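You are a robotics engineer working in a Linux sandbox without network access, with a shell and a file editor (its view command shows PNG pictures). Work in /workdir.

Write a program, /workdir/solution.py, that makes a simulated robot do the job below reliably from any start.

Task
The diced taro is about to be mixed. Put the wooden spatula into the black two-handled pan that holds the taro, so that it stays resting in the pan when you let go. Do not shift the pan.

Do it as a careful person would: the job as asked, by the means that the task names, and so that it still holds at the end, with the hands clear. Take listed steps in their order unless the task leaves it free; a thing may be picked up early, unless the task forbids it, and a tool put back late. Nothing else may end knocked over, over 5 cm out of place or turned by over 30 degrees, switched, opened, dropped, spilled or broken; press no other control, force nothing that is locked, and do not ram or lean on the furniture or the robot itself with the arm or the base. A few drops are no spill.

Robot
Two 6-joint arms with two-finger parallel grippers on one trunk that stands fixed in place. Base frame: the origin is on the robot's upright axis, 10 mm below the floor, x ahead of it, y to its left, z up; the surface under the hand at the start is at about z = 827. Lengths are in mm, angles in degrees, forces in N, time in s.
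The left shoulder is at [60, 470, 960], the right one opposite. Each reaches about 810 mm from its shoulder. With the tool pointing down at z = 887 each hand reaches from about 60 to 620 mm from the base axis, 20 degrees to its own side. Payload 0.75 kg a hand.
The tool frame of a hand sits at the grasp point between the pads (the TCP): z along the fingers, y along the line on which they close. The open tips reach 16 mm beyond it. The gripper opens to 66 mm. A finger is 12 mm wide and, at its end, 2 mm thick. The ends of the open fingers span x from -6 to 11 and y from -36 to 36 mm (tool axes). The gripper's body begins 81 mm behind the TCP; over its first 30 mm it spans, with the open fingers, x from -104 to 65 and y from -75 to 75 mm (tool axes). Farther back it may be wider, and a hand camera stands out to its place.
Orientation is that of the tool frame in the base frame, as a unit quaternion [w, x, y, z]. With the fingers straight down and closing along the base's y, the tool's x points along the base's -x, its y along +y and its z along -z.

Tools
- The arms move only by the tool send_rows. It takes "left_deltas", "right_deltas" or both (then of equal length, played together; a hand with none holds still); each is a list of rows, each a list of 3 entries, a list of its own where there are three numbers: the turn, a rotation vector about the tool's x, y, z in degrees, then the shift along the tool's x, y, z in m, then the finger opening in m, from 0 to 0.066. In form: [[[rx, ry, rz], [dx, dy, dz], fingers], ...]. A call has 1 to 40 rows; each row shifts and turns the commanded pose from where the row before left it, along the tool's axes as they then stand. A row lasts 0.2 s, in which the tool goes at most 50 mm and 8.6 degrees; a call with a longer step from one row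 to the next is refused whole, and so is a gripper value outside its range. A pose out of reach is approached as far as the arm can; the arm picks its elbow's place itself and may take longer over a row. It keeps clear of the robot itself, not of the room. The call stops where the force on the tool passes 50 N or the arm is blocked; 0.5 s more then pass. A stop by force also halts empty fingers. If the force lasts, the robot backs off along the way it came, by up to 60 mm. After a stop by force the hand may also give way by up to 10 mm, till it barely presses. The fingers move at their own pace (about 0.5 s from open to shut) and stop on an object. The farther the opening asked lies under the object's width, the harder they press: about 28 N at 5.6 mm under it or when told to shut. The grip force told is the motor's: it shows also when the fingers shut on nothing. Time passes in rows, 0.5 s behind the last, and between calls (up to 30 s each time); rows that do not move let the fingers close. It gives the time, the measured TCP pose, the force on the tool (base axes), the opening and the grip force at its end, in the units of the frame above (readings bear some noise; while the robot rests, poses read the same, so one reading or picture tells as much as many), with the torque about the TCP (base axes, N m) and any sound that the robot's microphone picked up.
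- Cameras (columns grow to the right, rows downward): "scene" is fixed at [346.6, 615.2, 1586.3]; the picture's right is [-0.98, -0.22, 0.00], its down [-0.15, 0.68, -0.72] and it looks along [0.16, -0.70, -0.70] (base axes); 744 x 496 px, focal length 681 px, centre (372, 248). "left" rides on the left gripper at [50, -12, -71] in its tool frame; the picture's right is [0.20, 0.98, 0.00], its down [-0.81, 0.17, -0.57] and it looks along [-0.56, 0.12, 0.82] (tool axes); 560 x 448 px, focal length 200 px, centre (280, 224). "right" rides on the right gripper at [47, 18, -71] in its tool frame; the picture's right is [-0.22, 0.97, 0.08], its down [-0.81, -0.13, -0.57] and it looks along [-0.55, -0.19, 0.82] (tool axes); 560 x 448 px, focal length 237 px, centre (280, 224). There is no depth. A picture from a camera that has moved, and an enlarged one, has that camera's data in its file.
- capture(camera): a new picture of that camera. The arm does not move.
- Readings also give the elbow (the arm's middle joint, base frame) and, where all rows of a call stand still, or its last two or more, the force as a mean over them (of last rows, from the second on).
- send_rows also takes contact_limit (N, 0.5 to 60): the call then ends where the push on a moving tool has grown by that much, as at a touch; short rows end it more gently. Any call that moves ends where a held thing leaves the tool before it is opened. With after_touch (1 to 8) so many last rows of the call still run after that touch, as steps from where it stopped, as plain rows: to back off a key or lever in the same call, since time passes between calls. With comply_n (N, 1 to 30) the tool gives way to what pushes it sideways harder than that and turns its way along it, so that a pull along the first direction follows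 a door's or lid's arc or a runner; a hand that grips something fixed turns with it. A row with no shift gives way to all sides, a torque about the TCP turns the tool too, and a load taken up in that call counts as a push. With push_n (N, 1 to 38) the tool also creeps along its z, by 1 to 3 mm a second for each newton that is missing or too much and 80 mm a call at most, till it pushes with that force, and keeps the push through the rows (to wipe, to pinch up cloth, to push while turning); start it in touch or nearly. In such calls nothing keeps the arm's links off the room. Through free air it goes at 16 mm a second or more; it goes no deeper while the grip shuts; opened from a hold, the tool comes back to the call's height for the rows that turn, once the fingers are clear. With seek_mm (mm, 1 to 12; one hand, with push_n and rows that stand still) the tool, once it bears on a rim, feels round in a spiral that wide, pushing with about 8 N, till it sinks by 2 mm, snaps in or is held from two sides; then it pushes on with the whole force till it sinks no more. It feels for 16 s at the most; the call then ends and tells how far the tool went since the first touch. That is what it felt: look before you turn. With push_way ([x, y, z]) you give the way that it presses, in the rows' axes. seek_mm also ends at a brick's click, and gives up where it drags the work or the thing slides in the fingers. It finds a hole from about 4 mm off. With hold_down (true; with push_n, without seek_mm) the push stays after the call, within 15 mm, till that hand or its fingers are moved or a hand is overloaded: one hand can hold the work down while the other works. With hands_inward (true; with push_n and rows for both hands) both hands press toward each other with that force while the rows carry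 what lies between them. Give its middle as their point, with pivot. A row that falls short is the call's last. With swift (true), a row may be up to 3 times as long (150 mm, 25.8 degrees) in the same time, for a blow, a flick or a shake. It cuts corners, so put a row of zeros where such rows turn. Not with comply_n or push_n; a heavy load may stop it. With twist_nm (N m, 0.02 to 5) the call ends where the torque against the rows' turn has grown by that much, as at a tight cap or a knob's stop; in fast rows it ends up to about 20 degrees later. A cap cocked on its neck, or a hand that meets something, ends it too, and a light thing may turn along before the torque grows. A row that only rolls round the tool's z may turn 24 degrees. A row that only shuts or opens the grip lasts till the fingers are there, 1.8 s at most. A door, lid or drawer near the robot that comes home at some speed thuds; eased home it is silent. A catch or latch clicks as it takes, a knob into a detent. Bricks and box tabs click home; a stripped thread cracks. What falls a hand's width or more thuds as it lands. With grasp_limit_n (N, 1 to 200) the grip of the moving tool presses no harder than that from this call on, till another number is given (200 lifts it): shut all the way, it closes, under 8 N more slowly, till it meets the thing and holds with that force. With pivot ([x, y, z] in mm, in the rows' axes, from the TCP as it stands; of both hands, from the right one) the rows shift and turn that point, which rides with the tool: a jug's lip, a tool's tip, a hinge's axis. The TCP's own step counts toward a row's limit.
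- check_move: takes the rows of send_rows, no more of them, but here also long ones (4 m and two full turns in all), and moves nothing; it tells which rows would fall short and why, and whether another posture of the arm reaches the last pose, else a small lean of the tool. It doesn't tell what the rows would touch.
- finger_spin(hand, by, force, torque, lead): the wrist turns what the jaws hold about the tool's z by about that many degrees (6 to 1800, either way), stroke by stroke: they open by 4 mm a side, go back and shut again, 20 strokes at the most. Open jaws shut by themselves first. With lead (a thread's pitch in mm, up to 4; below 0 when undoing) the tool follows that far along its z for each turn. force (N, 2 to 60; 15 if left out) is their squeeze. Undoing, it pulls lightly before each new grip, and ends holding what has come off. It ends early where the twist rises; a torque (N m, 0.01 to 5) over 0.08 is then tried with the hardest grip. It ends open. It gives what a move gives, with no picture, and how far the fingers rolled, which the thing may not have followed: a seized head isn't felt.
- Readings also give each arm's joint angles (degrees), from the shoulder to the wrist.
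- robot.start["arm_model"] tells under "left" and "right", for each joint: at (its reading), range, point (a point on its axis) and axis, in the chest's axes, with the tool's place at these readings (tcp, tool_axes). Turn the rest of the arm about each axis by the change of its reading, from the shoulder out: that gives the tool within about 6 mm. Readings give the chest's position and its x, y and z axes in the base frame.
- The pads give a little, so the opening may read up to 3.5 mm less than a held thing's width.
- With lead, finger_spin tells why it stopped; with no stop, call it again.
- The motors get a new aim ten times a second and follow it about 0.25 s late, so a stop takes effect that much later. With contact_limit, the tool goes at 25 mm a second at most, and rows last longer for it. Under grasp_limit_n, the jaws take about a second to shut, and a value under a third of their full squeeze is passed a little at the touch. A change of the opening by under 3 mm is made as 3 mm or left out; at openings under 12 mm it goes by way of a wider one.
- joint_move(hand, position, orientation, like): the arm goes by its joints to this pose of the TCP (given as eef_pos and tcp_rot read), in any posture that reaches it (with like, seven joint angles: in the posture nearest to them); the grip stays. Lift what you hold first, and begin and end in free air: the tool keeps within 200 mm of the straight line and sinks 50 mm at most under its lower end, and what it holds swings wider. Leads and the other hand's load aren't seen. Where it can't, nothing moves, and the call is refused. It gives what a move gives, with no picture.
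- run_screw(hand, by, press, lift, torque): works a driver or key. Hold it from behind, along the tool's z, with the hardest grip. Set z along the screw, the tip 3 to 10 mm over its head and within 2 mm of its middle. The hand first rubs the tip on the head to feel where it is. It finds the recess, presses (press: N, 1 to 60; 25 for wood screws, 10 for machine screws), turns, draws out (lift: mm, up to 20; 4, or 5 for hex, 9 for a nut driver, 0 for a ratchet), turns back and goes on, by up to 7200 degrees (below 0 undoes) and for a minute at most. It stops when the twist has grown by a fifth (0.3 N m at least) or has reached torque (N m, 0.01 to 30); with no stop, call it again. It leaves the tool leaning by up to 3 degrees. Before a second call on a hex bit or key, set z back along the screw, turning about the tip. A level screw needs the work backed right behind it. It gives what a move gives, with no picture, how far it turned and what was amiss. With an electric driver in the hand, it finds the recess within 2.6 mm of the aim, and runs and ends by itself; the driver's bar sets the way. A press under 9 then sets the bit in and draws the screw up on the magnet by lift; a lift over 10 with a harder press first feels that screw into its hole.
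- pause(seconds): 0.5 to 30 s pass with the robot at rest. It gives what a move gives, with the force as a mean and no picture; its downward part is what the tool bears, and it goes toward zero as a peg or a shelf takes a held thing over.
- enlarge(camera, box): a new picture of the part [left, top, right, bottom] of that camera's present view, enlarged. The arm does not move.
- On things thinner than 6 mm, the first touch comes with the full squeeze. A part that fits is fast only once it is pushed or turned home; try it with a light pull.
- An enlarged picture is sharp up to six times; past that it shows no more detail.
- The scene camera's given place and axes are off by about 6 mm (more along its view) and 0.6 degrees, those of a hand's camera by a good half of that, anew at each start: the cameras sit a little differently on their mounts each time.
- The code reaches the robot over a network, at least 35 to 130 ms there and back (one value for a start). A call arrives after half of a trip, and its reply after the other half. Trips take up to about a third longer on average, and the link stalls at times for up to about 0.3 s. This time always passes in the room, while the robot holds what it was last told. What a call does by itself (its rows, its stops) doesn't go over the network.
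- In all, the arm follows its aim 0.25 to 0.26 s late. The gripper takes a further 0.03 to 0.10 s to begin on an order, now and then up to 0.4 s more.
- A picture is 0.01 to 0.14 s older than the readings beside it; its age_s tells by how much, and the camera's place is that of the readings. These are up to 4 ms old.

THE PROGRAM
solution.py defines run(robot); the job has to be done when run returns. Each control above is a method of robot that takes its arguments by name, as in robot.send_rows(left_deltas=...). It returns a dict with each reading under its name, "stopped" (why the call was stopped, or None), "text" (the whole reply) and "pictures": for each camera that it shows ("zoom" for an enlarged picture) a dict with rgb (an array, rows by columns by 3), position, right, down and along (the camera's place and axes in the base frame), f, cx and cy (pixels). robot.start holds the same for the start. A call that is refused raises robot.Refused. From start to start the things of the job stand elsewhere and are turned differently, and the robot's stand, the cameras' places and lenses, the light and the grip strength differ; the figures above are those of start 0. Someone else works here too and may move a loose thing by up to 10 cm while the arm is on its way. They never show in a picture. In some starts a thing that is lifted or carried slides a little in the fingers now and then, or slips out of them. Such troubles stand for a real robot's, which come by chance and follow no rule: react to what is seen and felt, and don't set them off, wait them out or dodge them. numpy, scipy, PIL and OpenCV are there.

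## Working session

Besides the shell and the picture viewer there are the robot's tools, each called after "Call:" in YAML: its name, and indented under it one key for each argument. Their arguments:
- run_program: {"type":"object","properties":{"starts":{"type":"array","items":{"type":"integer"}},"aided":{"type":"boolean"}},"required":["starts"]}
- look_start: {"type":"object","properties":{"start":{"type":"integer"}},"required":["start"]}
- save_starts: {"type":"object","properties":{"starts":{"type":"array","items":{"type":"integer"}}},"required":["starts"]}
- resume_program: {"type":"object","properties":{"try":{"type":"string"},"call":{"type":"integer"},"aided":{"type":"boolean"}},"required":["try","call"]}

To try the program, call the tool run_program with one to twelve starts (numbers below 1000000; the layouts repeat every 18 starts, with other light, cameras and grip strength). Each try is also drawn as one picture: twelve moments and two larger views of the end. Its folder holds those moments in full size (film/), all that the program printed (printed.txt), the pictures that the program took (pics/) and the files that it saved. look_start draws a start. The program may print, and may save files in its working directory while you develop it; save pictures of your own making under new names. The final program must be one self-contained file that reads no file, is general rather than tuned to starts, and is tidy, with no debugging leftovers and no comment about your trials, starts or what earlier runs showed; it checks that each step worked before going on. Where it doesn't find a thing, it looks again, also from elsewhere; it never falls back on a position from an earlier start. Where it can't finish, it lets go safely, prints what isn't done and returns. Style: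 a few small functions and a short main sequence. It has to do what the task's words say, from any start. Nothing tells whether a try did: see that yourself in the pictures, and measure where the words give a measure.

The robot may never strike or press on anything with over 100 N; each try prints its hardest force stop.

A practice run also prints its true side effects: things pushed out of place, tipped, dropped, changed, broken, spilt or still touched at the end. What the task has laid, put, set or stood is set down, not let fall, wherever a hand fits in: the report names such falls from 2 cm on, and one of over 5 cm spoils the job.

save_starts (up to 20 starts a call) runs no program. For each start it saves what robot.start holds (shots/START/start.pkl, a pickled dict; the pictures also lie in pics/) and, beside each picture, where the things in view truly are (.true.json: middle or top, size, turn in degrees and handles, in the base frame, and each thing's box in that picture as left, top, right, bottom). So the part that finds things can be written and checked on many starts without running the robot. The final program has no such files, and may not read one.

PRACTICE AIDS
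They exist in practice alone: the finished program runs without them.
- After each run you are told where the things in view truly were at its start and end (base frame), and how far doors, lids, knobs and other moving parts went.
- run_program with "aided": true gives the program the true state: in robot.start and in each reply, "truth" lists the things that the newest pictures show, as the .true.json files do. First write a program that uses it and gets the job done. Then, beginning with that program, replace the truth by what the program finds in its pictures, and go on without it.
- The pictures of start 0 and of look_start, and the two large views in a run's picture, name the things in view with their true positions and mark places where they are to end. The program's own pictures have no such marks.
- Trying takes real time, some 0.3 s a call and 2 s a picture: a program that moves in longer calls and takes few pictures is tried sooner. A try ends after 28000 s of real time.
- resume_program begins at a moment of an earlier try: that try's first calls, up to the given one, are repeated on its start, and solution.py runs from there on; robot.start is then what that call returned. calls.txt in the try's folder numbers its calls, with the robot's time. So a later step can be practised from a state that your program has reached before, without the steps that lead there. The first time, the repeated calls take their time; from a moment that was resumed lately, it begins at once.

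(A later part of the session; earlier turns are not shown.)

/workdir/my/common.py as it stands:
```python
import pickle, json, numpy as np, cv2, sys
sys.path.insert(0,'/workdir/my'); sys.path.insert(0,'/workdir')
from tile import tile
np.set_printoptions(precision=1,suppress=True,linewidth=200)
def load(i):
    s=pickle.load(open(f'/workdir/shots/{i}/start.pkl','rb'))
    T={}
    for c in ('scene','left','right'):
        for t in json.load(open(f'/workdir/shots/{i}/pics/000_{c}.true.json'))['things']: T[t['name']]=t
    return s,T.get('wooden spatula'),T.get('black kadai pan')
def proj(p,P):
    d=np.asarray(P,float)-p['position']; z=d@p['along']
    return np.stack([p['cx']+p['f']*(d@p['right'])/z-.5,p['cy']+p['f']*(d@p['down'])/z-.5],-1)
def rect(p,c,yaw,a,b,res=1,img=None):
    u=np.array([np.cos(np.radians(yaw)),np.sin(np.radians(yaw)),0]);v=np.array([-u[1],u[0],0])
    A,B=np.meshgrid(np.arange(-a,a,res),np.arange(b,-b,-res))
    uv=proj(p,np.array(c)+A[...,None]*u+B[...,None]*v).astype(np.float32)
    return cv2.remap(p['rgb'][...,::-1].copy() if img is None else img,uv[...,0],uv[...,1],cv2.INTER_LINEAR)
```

View /workdir/my/a.png

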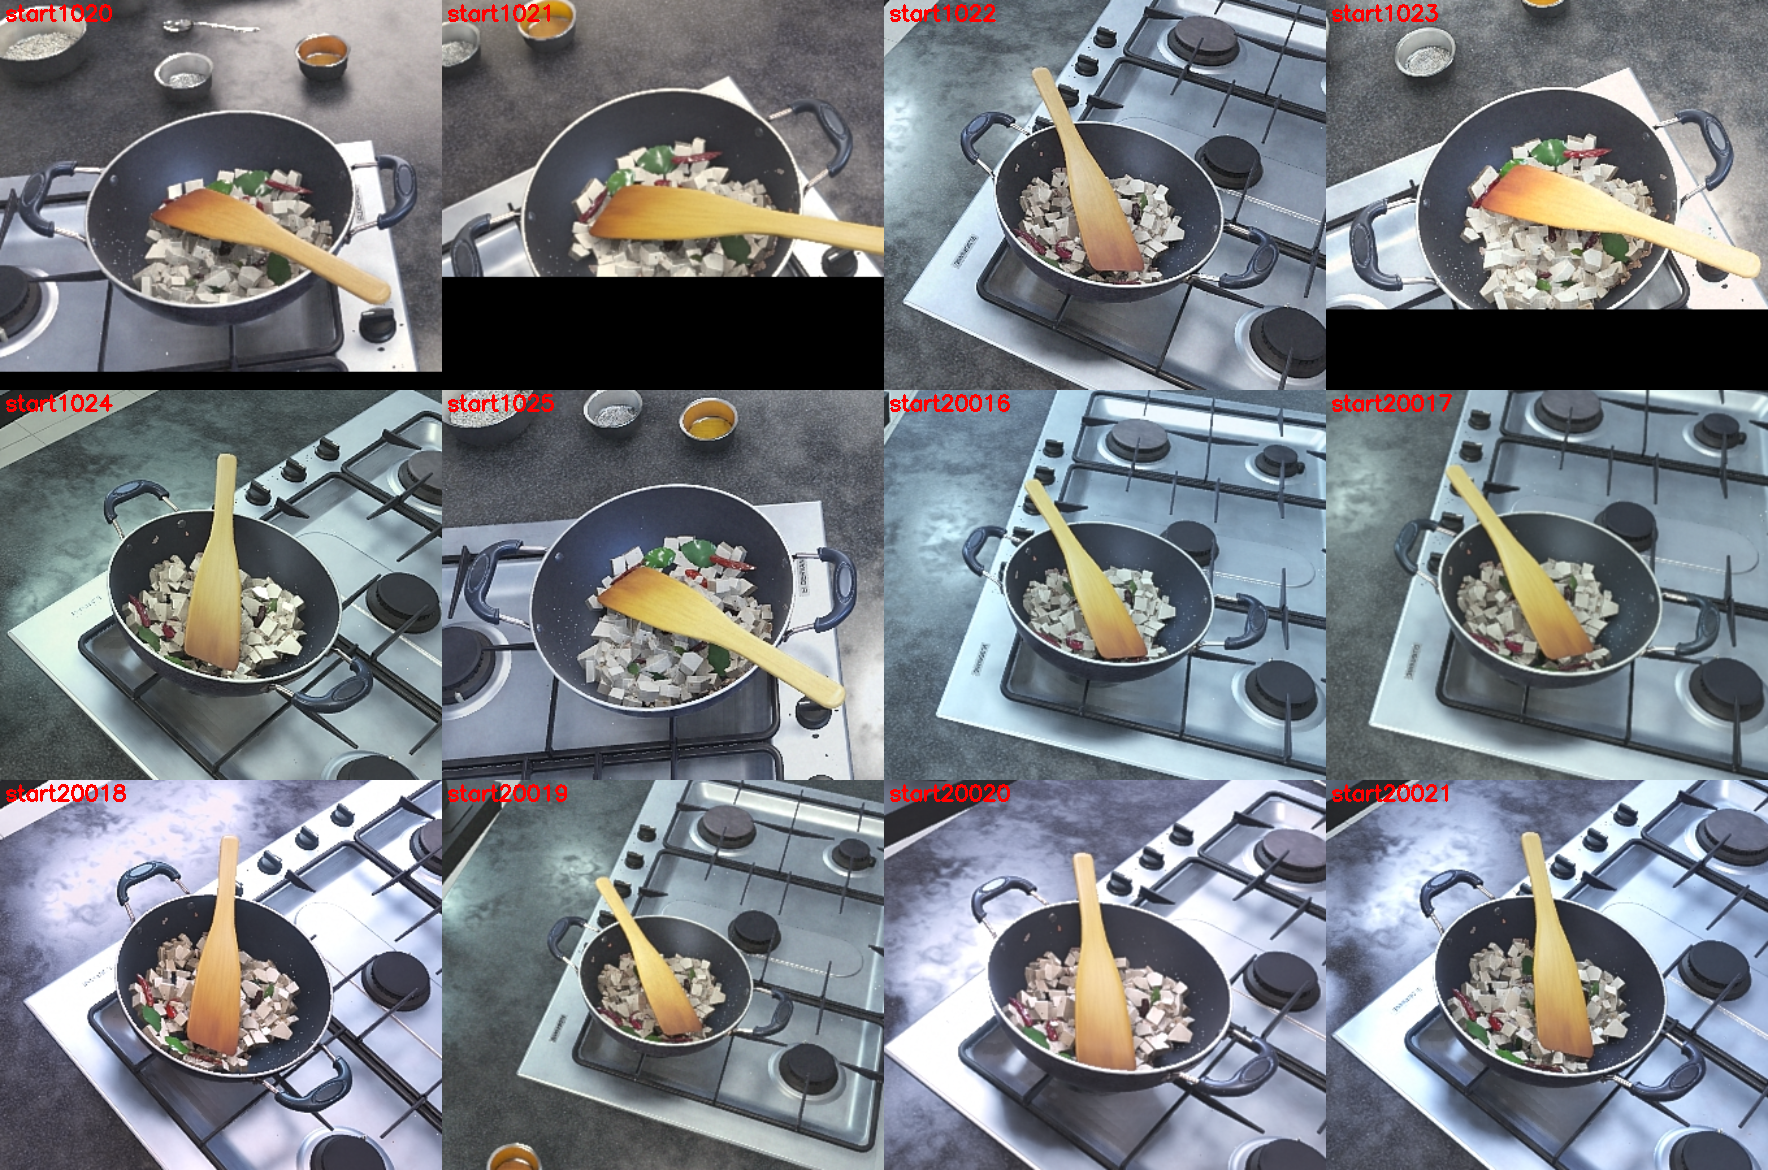

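Call:
run_program:
  starts: [20022,20023,20024,20025,20026,20027,20028,20029,20030,20031,20032,20033]

```text
start 20022: the program ran to its end; ended at 266 s after 240 calls; force stops 0; side effects: none; picture: runs/020_start20022/film.png
truly, at the start (base frame, mm): wooden spatula middle [384.0, 79.0, 813.0], turned -120.0 degrees; black kadai pan middle [711.0, 177.0, 879.0], turned -96.0 degrees; steel cup of turmeric middle [573.0, -146.0, 822.0], turned -88.0 degrees; front right burner knob middle [592.0, 280.0, 820.0], turned to 0.0 degrees (shut 0.0, open 180.0)
truly, at the end (base frame, mm): wooden spatula middle [670.0, 217.0, 896.0], turned -49.0 degrees; black kadai pan middle [711.0, 177.0, 879.0], turned -96.0 degrees
truly, parts that move: front right burner knob turns from 0 (shut) to 180 (open) degrees: 0 at the start, 0 to 0 on the way, 0 at the end; back right burner knob turns from 0 (shut) to 180 (open) degrees: 0 at the start, 0 to 0 on the way, 0 at the end; middle burner knob turns from 0 (shut) to 180 (open) degrees: 0 at the start, 0 to 0 on the way, 0 at the end; front left burner knob turns from 0 (shut) to 180 (open) degrees: 0 at the start, 0 to 0 on the way, 0 at the end; top drawer slides from 0 (shut) to 439 (open) mm: 0 at the start, 0 to 0 on the way, 0 at the end; second drawer slides from 0 (shut) to 439 (open) mm: 0 at the start, 0 to 0 on the way, 0 at the end; third drawer slides from 0 (shut) to 439 (open) mm: 0 at the start, 0 to 0 on the way, 0 at the end
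Setback: stopped in row 4 (left hand): the held thing left the tool; the commanded pose is now the measured one
Setback: stopped in row 4 (left hand): the held thing left the tool; the commanded pose is now the measured one
The spatula rests in the pan.

start 20023: the program ran to its end; ended at 472 s after 437 calls; force stops 0; side effects: none; picture: runs/020_start20023/film.png
truly, at the start (base frame, mm): wooden spatula middle [342.0, 89.0, 838.0], turned 91.0 degrees; black kadai pan middle [724.0, 160.0, 907.0], turned -91.0 degrees; steel spoon rest middle [601.0, -398.0, 839.0], turned 5.0 degrees
truly, at the end (base frame, mm): wooden spatula middle [678.0, 206.0, 924.0], turned -59.0 degrees; black kadai pan middle [724.0, 160.0, 907.0], turned -92.0 degrees
truly, parts that move: front right burner knob turns from 0 (shut) to 180 (open) degrees: 0 at the start, 0 to 0 on the way, 0 at the end; back right burner knob turns from 0 (shut) to 180 (open) degrees: 0 at the start, 0 to 0 on the way, 0 at the end; middle burner knob turns from 0 (shut) to 180 (open) degrees: 0 at the start, 0 to 0 on the way, 0 at the end; back left burner knob turns from 0 (shut) to 180 (open) degrees: 0 at the start, 0 to 0 on the way, 0 at the end; front left burner knob turns from 0 (shut) to 180 (open) degrees: 0 at the start, 0 to 0 on the way, 0 at the end; top drawer slides from 0 (shut) to 456 (open) mm: 0 at the start, 0 to 0 on the way, 0 at the end; second drawer slides from 0 (shut) to 456 (open) mm: 0 at the start, 0 to 0 on the way, 0 at the end; oven temperature dial turns from 0 (shut) to 260 (open) degrees: 0 at the start, 0 to 0 on the way, 0 at the end
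Setback: stopped in row 2 (right hand): the held thing left the tool; the commanded pose is now the measured one
Setback: stopped in row 5 (left hand): the held thing left the tool; the commanded pose is now the measured one
Setback: stopped in row 12 (left hand): the held thing left the tool; the commanded pose is now the measured one
The spatula rests in the pan.

start 20024: the program ran to its end; ended at 239 s after 221 calls; force stops 0; side effects: none; picture: runs/020_start20024/film.png
truly, at the start (base frame, mm): wooden spatula middle [306.0, -86.0, 845.0], turned 63.0 degrees; black kadai pan middle [636.0, 126.0, 913.0], turned -89.0 degrees; front right burner knob middle [500.0, 216.0, 851.0], turned to 0.0 degrees (shut 0.0, open 180.0); back right burner knob middle [498.0, 297.0, 851.0], turned to 0.0 degrees (shut 0.0, open 180.0)
truly, at the end (base frame, mm): wooden spatula middle [581.0, 180.0, 934.0], turned -47.0 degrees; black kadai pan middle [636.0, 126.0, 913.0], turned -89.0 degrees; back right burner knob middle [498.0, 297.0, 851.0], turned to 0.0 degrees (shut 0.0, open 180.0); front right burner knob middle [500.0, 216.0, 851.0], turned to 0.0 degrees (shut 0.0, open 180.0); middle burner knob middle [496.0, 379.0, 851.0], turned to 0.0 degrees (shut 0.0, open 180.0)
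truly, parts that move: front right burner knob turns from 0 (shut) to 180 (open) degrees: 0 at the start, 0 to 0 on the way, 0 at the end; back right burner knob turns from 0 (shut) to 180 (open) degrees: 0 at the start, 0 to 0 on the way, 0 at the end; middle burner knob turns from 0 (shut) to 180 (open) degrees: 0 at the start, 0 to 0 on the way, 0 at the end; back left burner knob turns from 0 (shut) to 180 (open) degrees: 0 at the start, 0 to 0 on the way, 0 at the end; front left burner knob turns from 0 (shut) to 180 (open) degrees: 0 at the start, 0 to 0 on the way, 0 at the end; top drawer slides from 0 (shut) to 455 (open) mm: 0 at the start, 0 to 0 on the way, 0 at the end; second drawer slides from 0 (shut) to 455 (open) mm: 0 at the start, 0 to 0 on the way, 0 at the end
Setback: stopped in row 5 (left hand): the held thing left the tool; the commanded pose is now the measured one
The spatula rests in the pan.

start 20025: the program ran to its end; ended at 175 s after 171 calls; force stops 0; side effects: none; picture: runs/020_start20025/film.png
truly, at the start (base frame, mm): wooden spatula middle [358.0, 53.0, 834.0], turned -124.0 degrees; black kadai pan middle [722.0, 171.0, 902.0], turned -97.0 degrees; steel cup of turmeric middle [555.0, -168.0, 843.0], turned -118.0 degrees; front right burner knob middle [601.0, 278.0, 841.0], turned to 0.0 degrees (shut 0.0, open 180.0)
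truly, at the end (base frame, mm): wooden spatula middle [673.0, 213.0, 920.0], turned -67.0 degrees; black kadai pan middle [722.0, 171.0, 902.0], turned -97.0 degrees
truly, parts that move: front right burner knob turns from 0 (shut) to 180 (open) degrees: 0 at the start, 0 to 0 on the way, 0 at the end; back right burner knob turns from 0 (shut) to 180 (open) degrees: 0 at the start, 0 to 0 on the way, 0 at the end; middle burner knob turns from 0 (shut) to 180 (open) degrees: 0 at the start, 0 to 0 on the way, 0 at the end; back left burner knob turns from 0 (shut) to 180 (open) degrees: 0 at the start, 0 to 0 on the way, 0 at the end; top drawer slides from 0 (shut) to 451 (open) mm: 0 at the start, 0 to 0 on the way, 0 at the end; second drawer slides from 0 (shut) to 451 (open) mm: 0 at the start, 0 to 0 on the way, 0 at the end; third drawer slides from 0 (shut) to 451 (open) mm: 0 at the start, 0 to 0 on the way, 0 at the end
The spatula rests in the pan.

start 20026: the program ran to its end; ended at 176 s after 177 calls; force stops 0; side effects: none; picture: runs/020_start20026/film.png
truly, at the start (base frame, mm): wooden spatula middle [422.0, -72.0, 823.0], turned -121.0 degrees; black kadai pan middle [727.0, 151.0, 889.0], turned -97.0 degrees; front right burner knob middle [609.0, 256.0, 830.0], turned to 0.0 degrees (shut 0.0, open 180.0)
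truly, at the end (base frame, mm): wooden spatula middle [687.0, 203.0, 909.0], turned -54.0 degrees; black kadai pan middle [727.0, 151.0, 889.0], turned -97.0 degrees
truly, parts that move: front right burner knob turns from 0 (shut) to 180 (open) degrees: 0 at the start, 0 to 0 on the way, 0 at the end; back right burner knob turns from 0 (shut) to 180 (open) degrees: 0 at the start, 0 to 0 on the way, 0 at the end; middle burner knob turns from 0 (shut) to 180 (open) degrees: 0 at the start, 0 to 0 on the way, 0 at the end; back left burner knob turns from 0 (shut) to 180 (open) degrees: 0 at the start, 0 to 0 on the way, 0 at the end; top drawer slides from 0 (shut) to 440 (open) mm: 0 at the start, 0 to 0 on the way, 0 at the end; front left burner knob turns from 0 (shut) to 180 (open) degrees: 0 at the start, 0 to 0 on the way, 0 at the end
The spatula rests in the pan.

start 20027: the program ran to its end; ended at 94 s after 85 calls; force stops 0; side effects: none; picture: runs/020_start20027/film.png
truly, at the start (base frame, mm): wooden spatula middle [412.0, -27.0, 814.0], turned -69.0 degrees; black kadai pan middle [737.0, 188.0, 881.0], turned -97.0 degrees; oven temperature dial middle [365.0, 314.0, 709.0], turned to 0.0 degrees (shut 0.0, open 260.0); steel cup of turmeric middle [598.0, -157.0, 823.0], turned -104.0 degrees
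truly, at the end (base frame, mm): wooden spatula middle [698.0, 238.0, 899.0], turned -51.0 degrees; black kadai pan middle [737.0, 188.0, 881.0], turned -97.0 degrees
truly, parts that move: oven temperature dial turns from 0 (shut) to 260 (open) degrees: 0 at the start, 0 to 0 on the way, 0 at the end; front right burner knob turns from 0 (shut) to 180 (open) degrees: 0 at the start, 0 to 0 on the way, 0 at the end; back right burner knob turns from 0 (shut) to 180 (open) degrees: 0 at the start, 0 to 0 on the way, 0 at the end; middle burner knob turns from 0 (shut) to 180 (open) degrees: 0 at the start, 0 to 0 on the way, 0 at the end; back left burner knob turns from 0 (shut) to 180 (open) degrees: 0 at the start, 0 to 0 on the way, 0 at the end; front left burner knob turns from 0 (shut) to 180 (open) degrees: 0 at the start, 0 to 0 on the way, 0 at the end; top drawer slides from 0 (shut) to 441 (open) mm: 0 at the start, 0 to 0 on the way, 0 at the end; second drawer slides from 0 (shut) to 441 (open) mm: 0 at the start, 0 to 0 on the way, 0 at the end
The spatula rests in the pan.

start 20028: the program ran to its end; ended at 185 s after 165 calls; force stops 0; side effects: none; picture: runs/020_start20028/film.png
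truly, at the start (base frame, mm): wooden spatula middle [333.0, -68.0, 816.0], turned 75.0 degrees; black kadai pan middle [698.0, 82.0, 882.0], turned -94.0 degrees; steel cup of turmeric middle [558.0, -221.0, 825.0], turned -35.0 degrees; front right burner knob middle [576.0, 180.0, 823.0], turned to 0.0 degrees (shut 0.0, open 180.0)
truly, at the end (base frame, mm): wooden spatula middle [659.0, 131.0, 900.0], turned -53.0 degrees; black kadai pan middle [698.0, 82.0, 882.0], turned -94.0 degrees
truly, parts that move: front right burner knob turns from 0 (shut) to 180 (open) degrees: 0 at the start, 0 to 0 on the way, 0 at the end; back right burner knob turns from 0 (shut) to 180 (open) degrees: 0 at the start, 0 to 0 on the way, 0 at the end; middle burner knob turns from 0 (shut) to 180 (open) degrees: 0 at the start, 0 to 0 on the way, 0 at the end; back left burner knob turns from 0 (shut) to 180 (open) degrees: 0 at the start, 0 to 0 on the way, 0 at the end; front left burner knob turns from 0 (shut) to 180 (open) degrees: 0 at the start, 0 to 0 on the way, 0 at the end; top drawer slides from 0 (shut) to 439 (open) mm: 0 at the start, 0 to 0 on the way, 0 at the end
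The spatula rests in the pan.

start 20029: the program ran to its end; ended at 252 s after 236 calls; force stops 0; side effects: none; picture: runs/020_start20029/film.png
truly, at the start (base frame, mm): wooden spatula middle [481.0, 30.0, 836.0], turned 94.0 degrees; black kadai pan middle [735.0, 161.0, 903.0], turned -96.0 degrees; front right burner knob middle [614.0, 266.0, 843.0], turned to 0.0 degrees (shut 0.0, open 180.0)
truly, at the end (base frame, mm): wooden spatula middle [693.0, 216.0, 923.0], turned -53.0 degrees; black kadai pan middle [735.0, 161.0, 903.0], turned -96.0 degrees
truly, parts that move: front right burner knob turns from 0 (shut) to 180 (open) degrees: 0 at the start, 0 to 0 on the way, 0 at the end; back right burner knob turns from 0 (shut) to 180 (open) degrees: 0 at the start, 0 to 0 on the way, 0 at the end; middle burner knob turns from 0 (shut) to 180 (open) degrees: 0 at the start, 0 to 0 on the way, 0 at the end; back left burner knob turns from 0 (shut) to 180 (open) degrees: 0 at the start, 0 to 0 on the way, 0 at the end; front left burner knob turns from 0 (shut) to 180 (open) degrees: 0 at the start, 0 to 0 on the way, 0 at the end; top drawer slides from 0 (shut) to 446 (open) mm: 0 at the start, 0 to 0 on the way, 0 at the end
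The spatula rests in the pan.

start 20030: the program ran to its end; ended at 287 s after 269 calls; force stops 0; side effects: none; picture: runs/020_start20030/film.png
truly, at the start (base frame, mm): wooden spatula middle [398.0, -120.0, 880.0], turned 151.0 degrees; black kadai pan middle [700.0, 110.0, 952.0], turned -94.0 degrees; steel spoon rest middle [534.0, -451.0, 880.0], turned -10.0 degrees; steel cup of turmeric middle [577.0, -284.0, 890.0], turned -92.0 degrees; front right burner knob middle [567.0, 216.0, 887.0], turned to 0.0 degrees (shut 0.0, open 180.0); kitchen scale middle [602.0, -648.0, 880.0], turned -91.0 degrees
truly, at the end (base frame, mm): wooden spatula middle [650.0, 164.0, 973.0], turned -49.0 degrees; black kadai pan middle [700.0, 110.0, 952.0], turned -94.0 degrees
truly, parts that move: front right burner knob turns from 0 (shut) to 180 (open) degrees: 0 at the start, 0 to 0 on the way, 0 at the end; back right burner knob turns from 0 (shut) to 180 (open) degrees: 0 at the start, 0 to 0 on the way, 0 at the end; middle burner knob turns from 0 (shut) to 180 (open) degrees: 0 at the start, 0 to 0 on the way, 0 at the end; back left burner knob turns from 0 (shut) to 180 (open) degrees: 0 at the start, 0 to 0 on the way, 0 at the end; front left burner knob turns from 0 (shut) to 180 (open) degrees: 0 at the start, 0 to 0 on the way, 0 at the end; top drawer slides from 0 (shut) to 475 (open) mm: 0 at the start, 0 to 0 on the way, 0 at the end; second drawer slides from 0 (shut) to 475 (open) mm: 0 at the start, 0 to 0 on the way, 0 at the end
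Setback: stopped in row 5 (left hand): the held thing left the tool; the commanded pose is now the measured one
Setback: stopped in row 4 (left hand): the held thing left the tool; the commanded pose is now the measured one
The spatula rests in the pan.

start 20031: the program ran to its end; ended at 94 s after 87 calls; force stops 0; side effects: none; picture: runs/020_start20031/film.png
truly, at the start (base frame, mm): wooden spatula middle [374.0, -3.0, 822.0], turned -102.0 degrees; black kadai pan middle [705.0, 184.0, 890.0], turned -88.0 degrees; front right burner knob middle [571.0, 272.0, 829.0], turned to 0.0 degrees (shut 0.0, open 180.0); back right burner knob middle [568.0, 352.0, 829.0], turned to 0.0 degrees (shut 0.0, open 180.0); steel cup of turmeric middle [602.0, -129.0, 831.0], turned -74.0 degrees
truly, at the end (base frame, mm): wooden spatula middle [660.0, 228.0, 908.0], turned -46.0 degrees; black kadai pan middle [705.0, 184.0, 890.0], turned -88.0 degrees
truly, parts that move: front right burner knob turns from 0 (shut) to 180 (open) degrees: 0 at the start, 0 to 0 on the way, 0 at the end; back right burner knob turns from 0 (shut) to 180 (open) degrees: 0 at the start, 0 to 0 on the way, 0 at the end; middle burner knob turns from 0 (shut) to 180 (open) degrees: 0 at the start, 0 to 0 on the way, 0 at the end; back left burner knob turns from 0 (shut) to 180 (open) degrees: 0 at the start, 0 to 0 on the way, 0 at the end; front left burner knob turns from 0 (shut) to 180 (open) degrees: 0 at the start, 0 to 0 on the way, 0 at the end; top drawer slides from 0 (shut) to 448 (open) mm: 0 at the start, 0 to 0 on the way, 0 at the end; second drawer slides from 0 (shut) to 448 (open) mm: 0 at the start, 0 to 0 on the way, 0 at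 the end; third drawer slides from 0 (shut) to 448 (open) mm: 0 at the start, 0 to 0 on the way, 0 at the end
The spatula rests in the pan.

start 20032: the program ran to its end; ended at 176 s after 168 calls; force stops 0; side effects: none; picture: runs/020_start20032/film.png
truly, at the start (base frame, mm): wooden spatula middle [429.0, -95.0, 824.0], turned -80.0 degrees; black kadai pan middle [694.0, 88.0, 890.0], turned -96.0 degrees; front right burner knob middle [575.0, 190.0, 831.0], turned to 0.0 degrees (shut 0.0, open 180.0)
truly, at the end (base frame, mm): wooden spatula middle [655.0, 144.0, 909.0], turned -56.0 degrees; black kadai pan middle [694.0, 88.0, 890.0], turned -96.0 degrees
truly, parts that move: front right burner knob turns from 0 (shut) to 180 (open) degrees: 0 at the start, 0 to 0 on the way, 0 at the end; back right burner knob turns from 0 (shut) to 180 (open) degrees: 0 at the start, 0 to 0 on the way, 0 at the end; middle burner knob turns from 0 (shut) to 180 (open) degrees: 0 at the start, 0 to 0 on the way, 0 at the end; back left burner knob turns from 0 (shut) to 180 (open) degrees: 0 at the start, 0 to 0 on the way, 0 at the end; front left burner knob turns from 0 (shut) to 180 (open) degrees: 0 at the start, 0 to 0 on the way, 0 at the end; top drawer slides from 0 (shut) to 438 (open) mm: 0 at the start, 0 to 0 on the way, 0 at the end; second drawer slides from 0 (shut) to 438 (open) mm: 0 at the start, 0 to 0 on the way, 0 at the end
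The spatula rests in the pan.

start 20033: the program ran to its end; ended at 164 s after 160 calls; force stops 0; side effects: none; picture: runs/020_start20033/film.png
truly, at the start (base frame, mm): wooden spatula middle [402.0, -82.0, 829.0], turned 49.0 degrees; black kadai pan middle [700.0, 108.0, 897.0], turned -94.0 degrees; front right burner knob middle [574.0, 207.0, 836.0], turned to 0.0 degrees (shut 0.0, open 180.0)
truly, at the end (base frame, mm): wooden spatula middle [660.0, 141.0, 912.0], turned -45.0 degrees; black kadai pan middle [700.0, 108.0, 897.0], turned -93.0 degrees
truly, parts that move: front right burner knob turns from 0 (shut) to 180 (open) degrees: 0 at the start, 0 to 0 on the way, 0 at the end; back right burner knob turns from 0 (shut) to 180 (open) degrees: 0 at the start, 0 to 0 on the way, 0 at the end; middle burner knob turns from 0 (shut) to 180 (open) degrees: 0 at the start, 0 to 0 on the way, 0 at the end; back left burner knob turns from 0 (shut) to 180 (open) degrees: 0 at the start, 0 to 0 on the way, 0 at the end; front left burner knob turns from 0 (shut) to 180 (open) degrees: 0 at the start, 0 to 0 on the way, 0 at the end; top drawer slides from 0 (shut) to 448 (open) mm: 0 at the start, 0 to 0 on the way, 0 at the end
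The spatula rests in the pan.
```

```bash
cd /workdir/my && python3 ends.py 020; cd ..; cmp core.py solution.py && echo same; grep -c Setback runs/018_*/printed.txt runs/020_*/printed.txt; ls runs/020_start20023; grep -n -i -B3 -A1 "left the tool\|stopped" runs/020_start20023/calls.txt | cut -c1-220 | head -60
```

```text
020_start20022 pan shift 0.1 mm
020_start20023 pan shift 0.1 mm
020_start20024 pan shift 0.0 mm
020_start20025 pan shift 0.0 mm
020_start20026 pan shift 0.0 mm
020_start20027 pan shift 0.1 mm
020_start20028 pan shift 0.0 mm
020_start20029 pan shift 0.0 mm
020_start20030 pan shift 0.0 mm
020_start20031 pan shift 0.1 mm
020_start20032 pan shift 0.0 mm
020_start20033 pan shift 0.1 mm
same
runs/018_start1020/printed.txt:2
runs/018_start1021/printed.txt:2
runs/018_start1022/printed.txt:0
runs/018_start1023/printed.txt:0
runs/018_start1024/printed.txt:0
runs/018_start1025/printed.txt:0
runs/018_start20016/printed.txt:0
runs/018_start20017/printed.txt:1
runs/018_start20018/printed.txt:0
runs/018_start20019/printed.txt:0
runs/018_start20020/printed.txt:2
runs/018_start20021/printed.txt:0
runs/020_start20022/printed.txt:2
runs/020_start20023/printed.txt:3
runs/020_start20024/printed.txt:1
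runs/020_start20025/printed.txt:0
runs/020_start20026/printed.txt:0
runs/020_start20027/printed.txt:0
runs/020_start20028/printed.txt:0
runs/020_start20029/printed.txt:0
runs/020_start20030/printed.txt:2
runs/020_start20031/printed.txt:0
runs/020_start20032/printed.txt:0
runs/020_start20033/printed.txt:0
calls.txt
film
film.png
pics
printed.txt
solution.py
```

View /workdir/my/a.png

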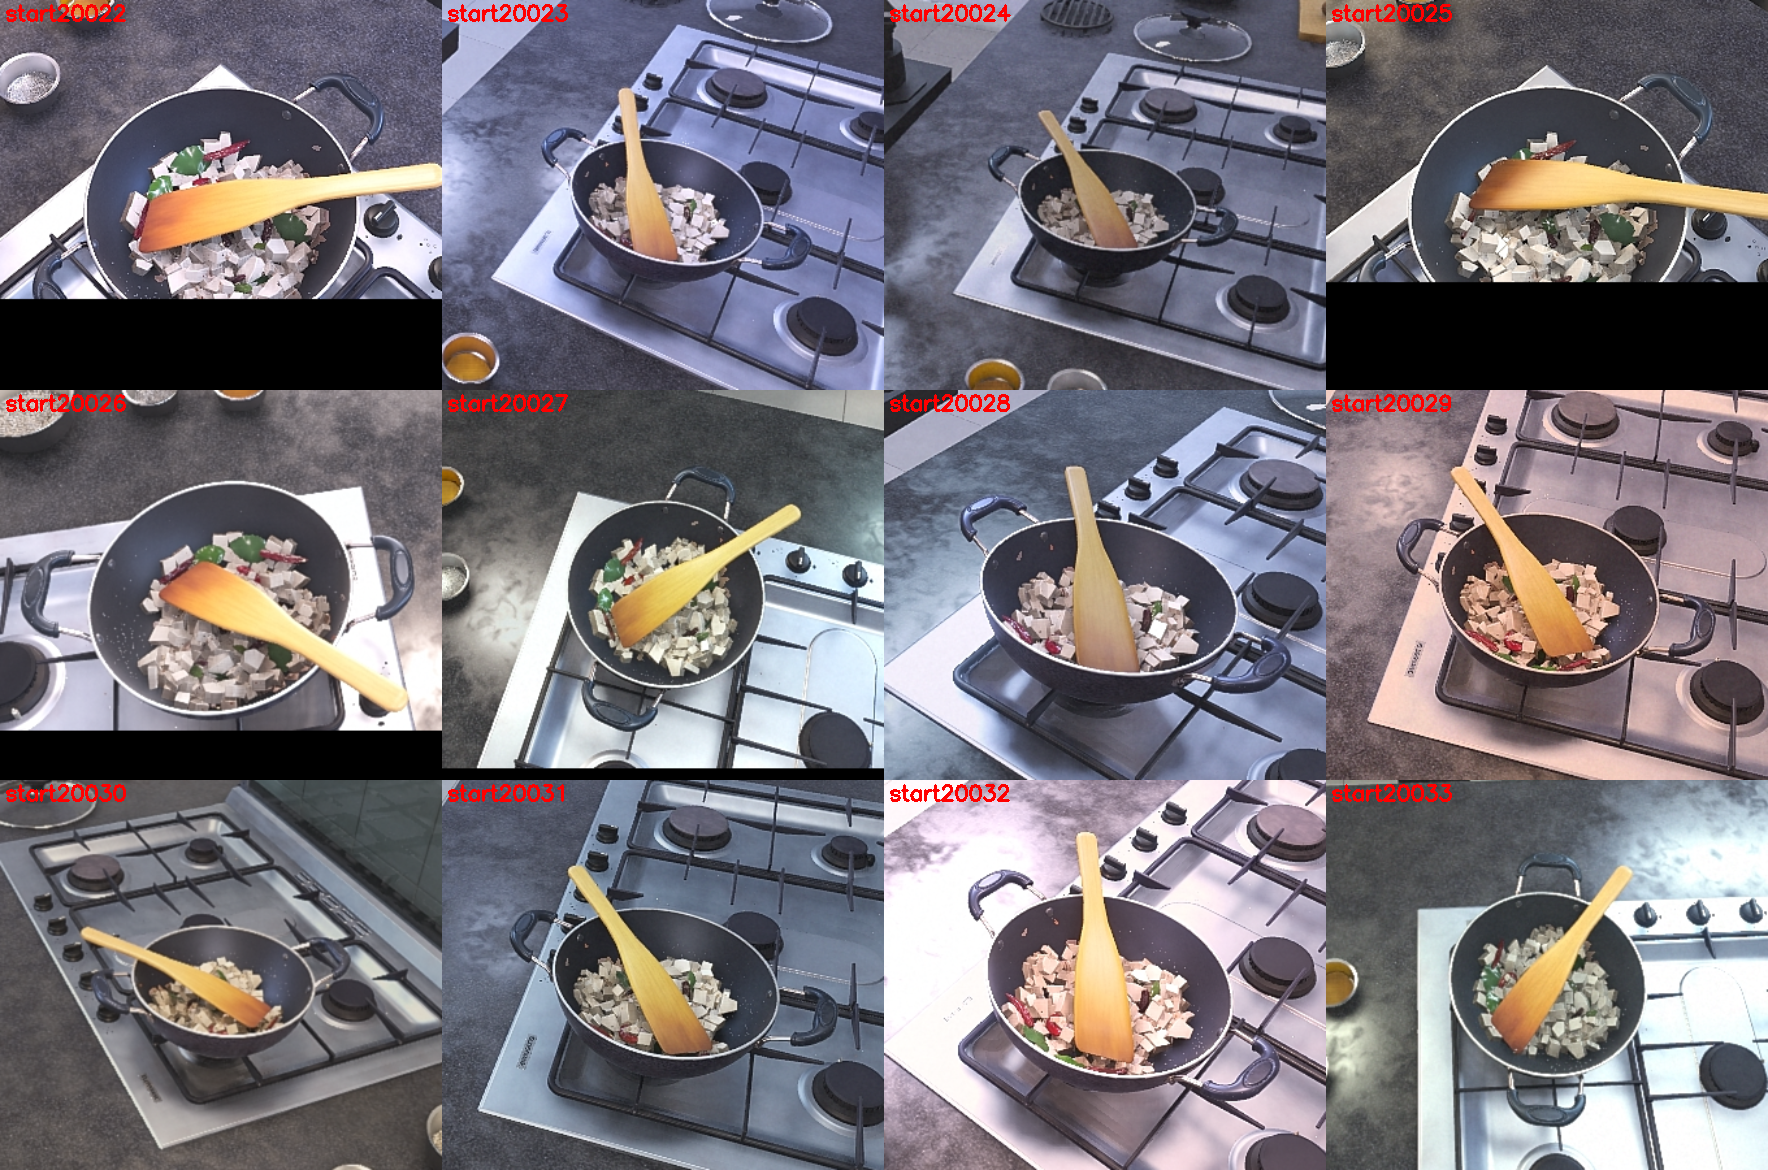

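View /workdir/runs/020_start20023/film.png

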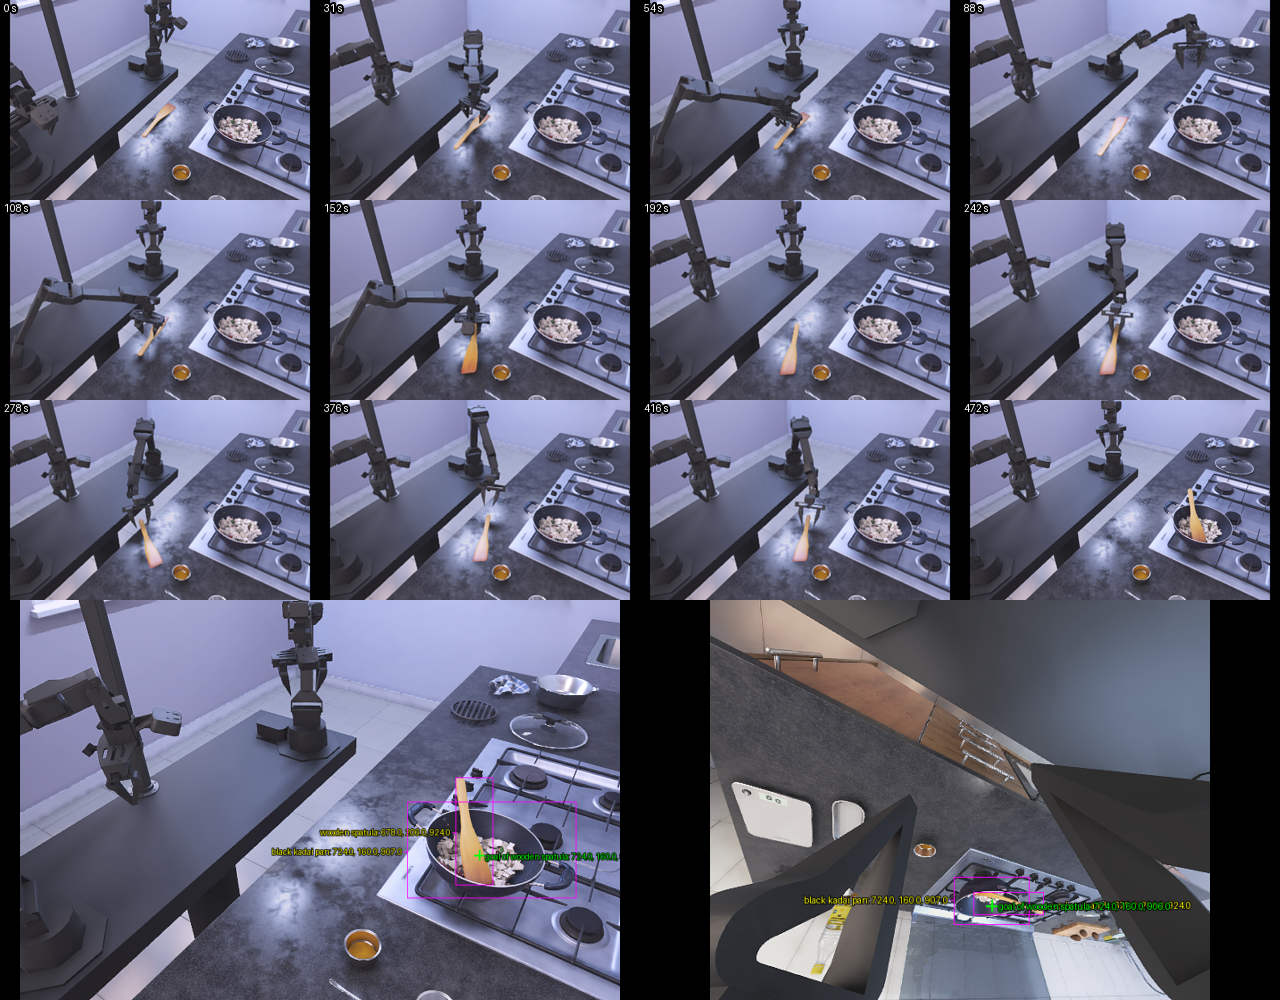

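```bash
cd /workdir && cat runs/018_*/printed.txt runs/020_*/printed.txt | sed 's/stopped in row [0-9]* ([a-z]* hand): //' | sort | uniq -c
python3 - <<'E'
import glob, cv2, numpy as np
rows=[]
for d in sorted(glob.glob('runs/018_*')+glob.glob('runs/020_*')):
    if 'Setback' not in open(d+'/printed.txt').read(): continue
    fs=sorted(glob.glob(d+'/pics/*_scene.png'))
    print(d,len(fs))
    pick=fs[::-1][::2][::-1][-7:]
    ims=[cv2.resize(cv2.imread(f),(270,180),interpolation=cv2.INTER_AREA) for f in pick]
    cv2.putText(ims[0],d.split('start')[-1],(5,20),0,.7,(0,0,255),2)
    ims+=[np.zeros_like(ims[0])]*(7-len(ims))
    rows.append(np.hstack(ims))
cv2.imwrite('my/slips.png',np.vstack(rows))
E
cmp solution.py runs/020_start20023/solution.py && echo final-is-tested-file
```

```text
      2 Setback: the fingers missed the handle
     13 Setback: the held thing left the tool; the commanded pose is now the measured one
     24 The spatula rests in the pan.
runs/018_start1020 10
runs/018_start1021 14
runs/018_start20017 8
runs/018_start20020 10
runs/020_start20022 10
runs/020_start20023 14
runs/020_start20024 8
runs/020_start20030 10
final-is-tested-file
```

View /workdir/my/slips.png

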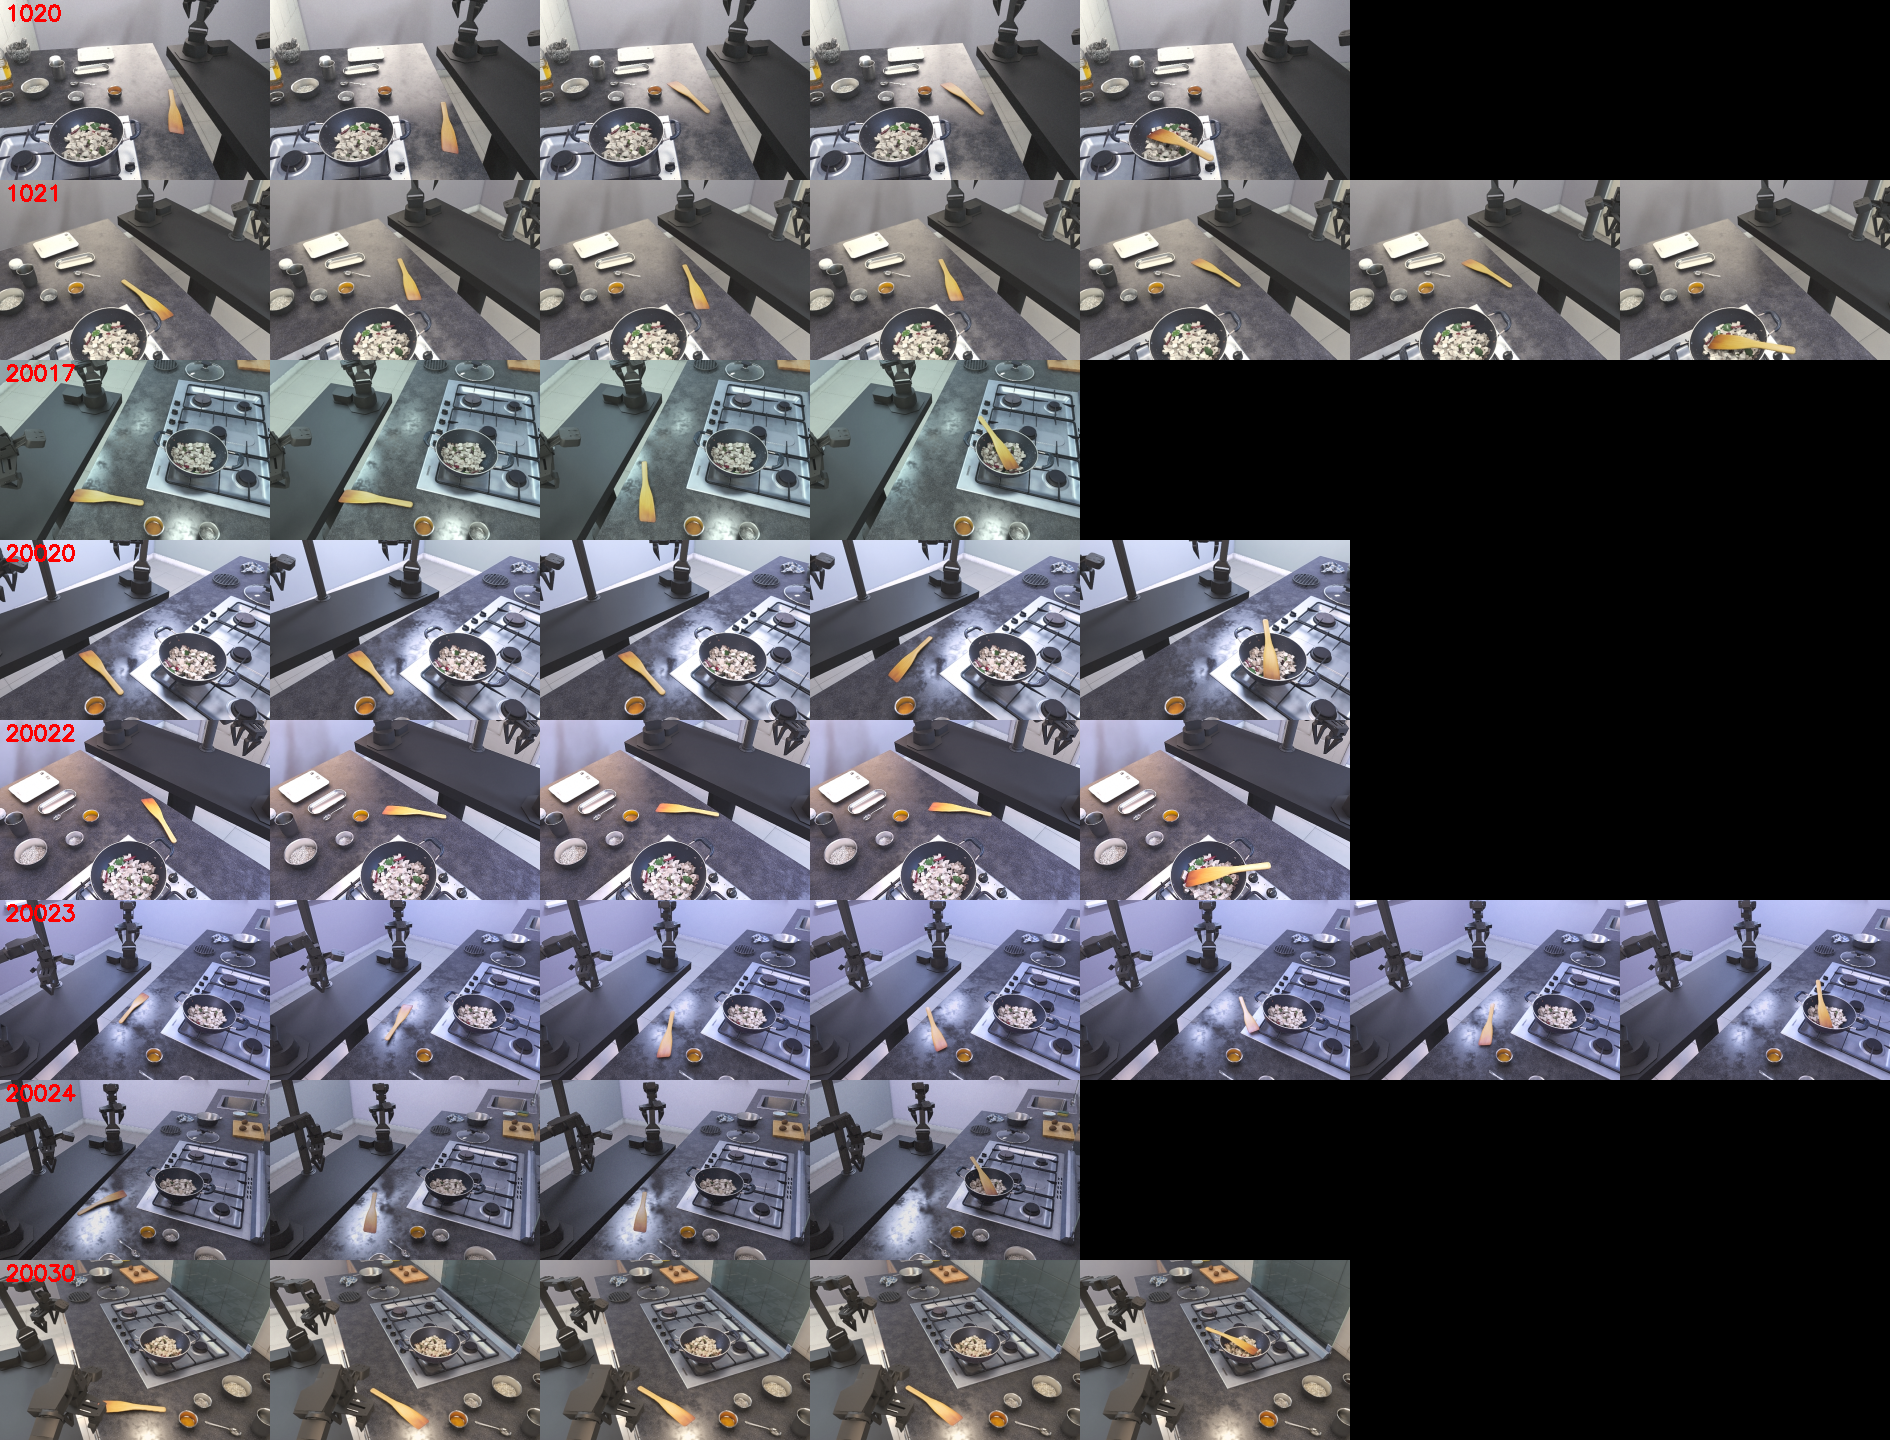

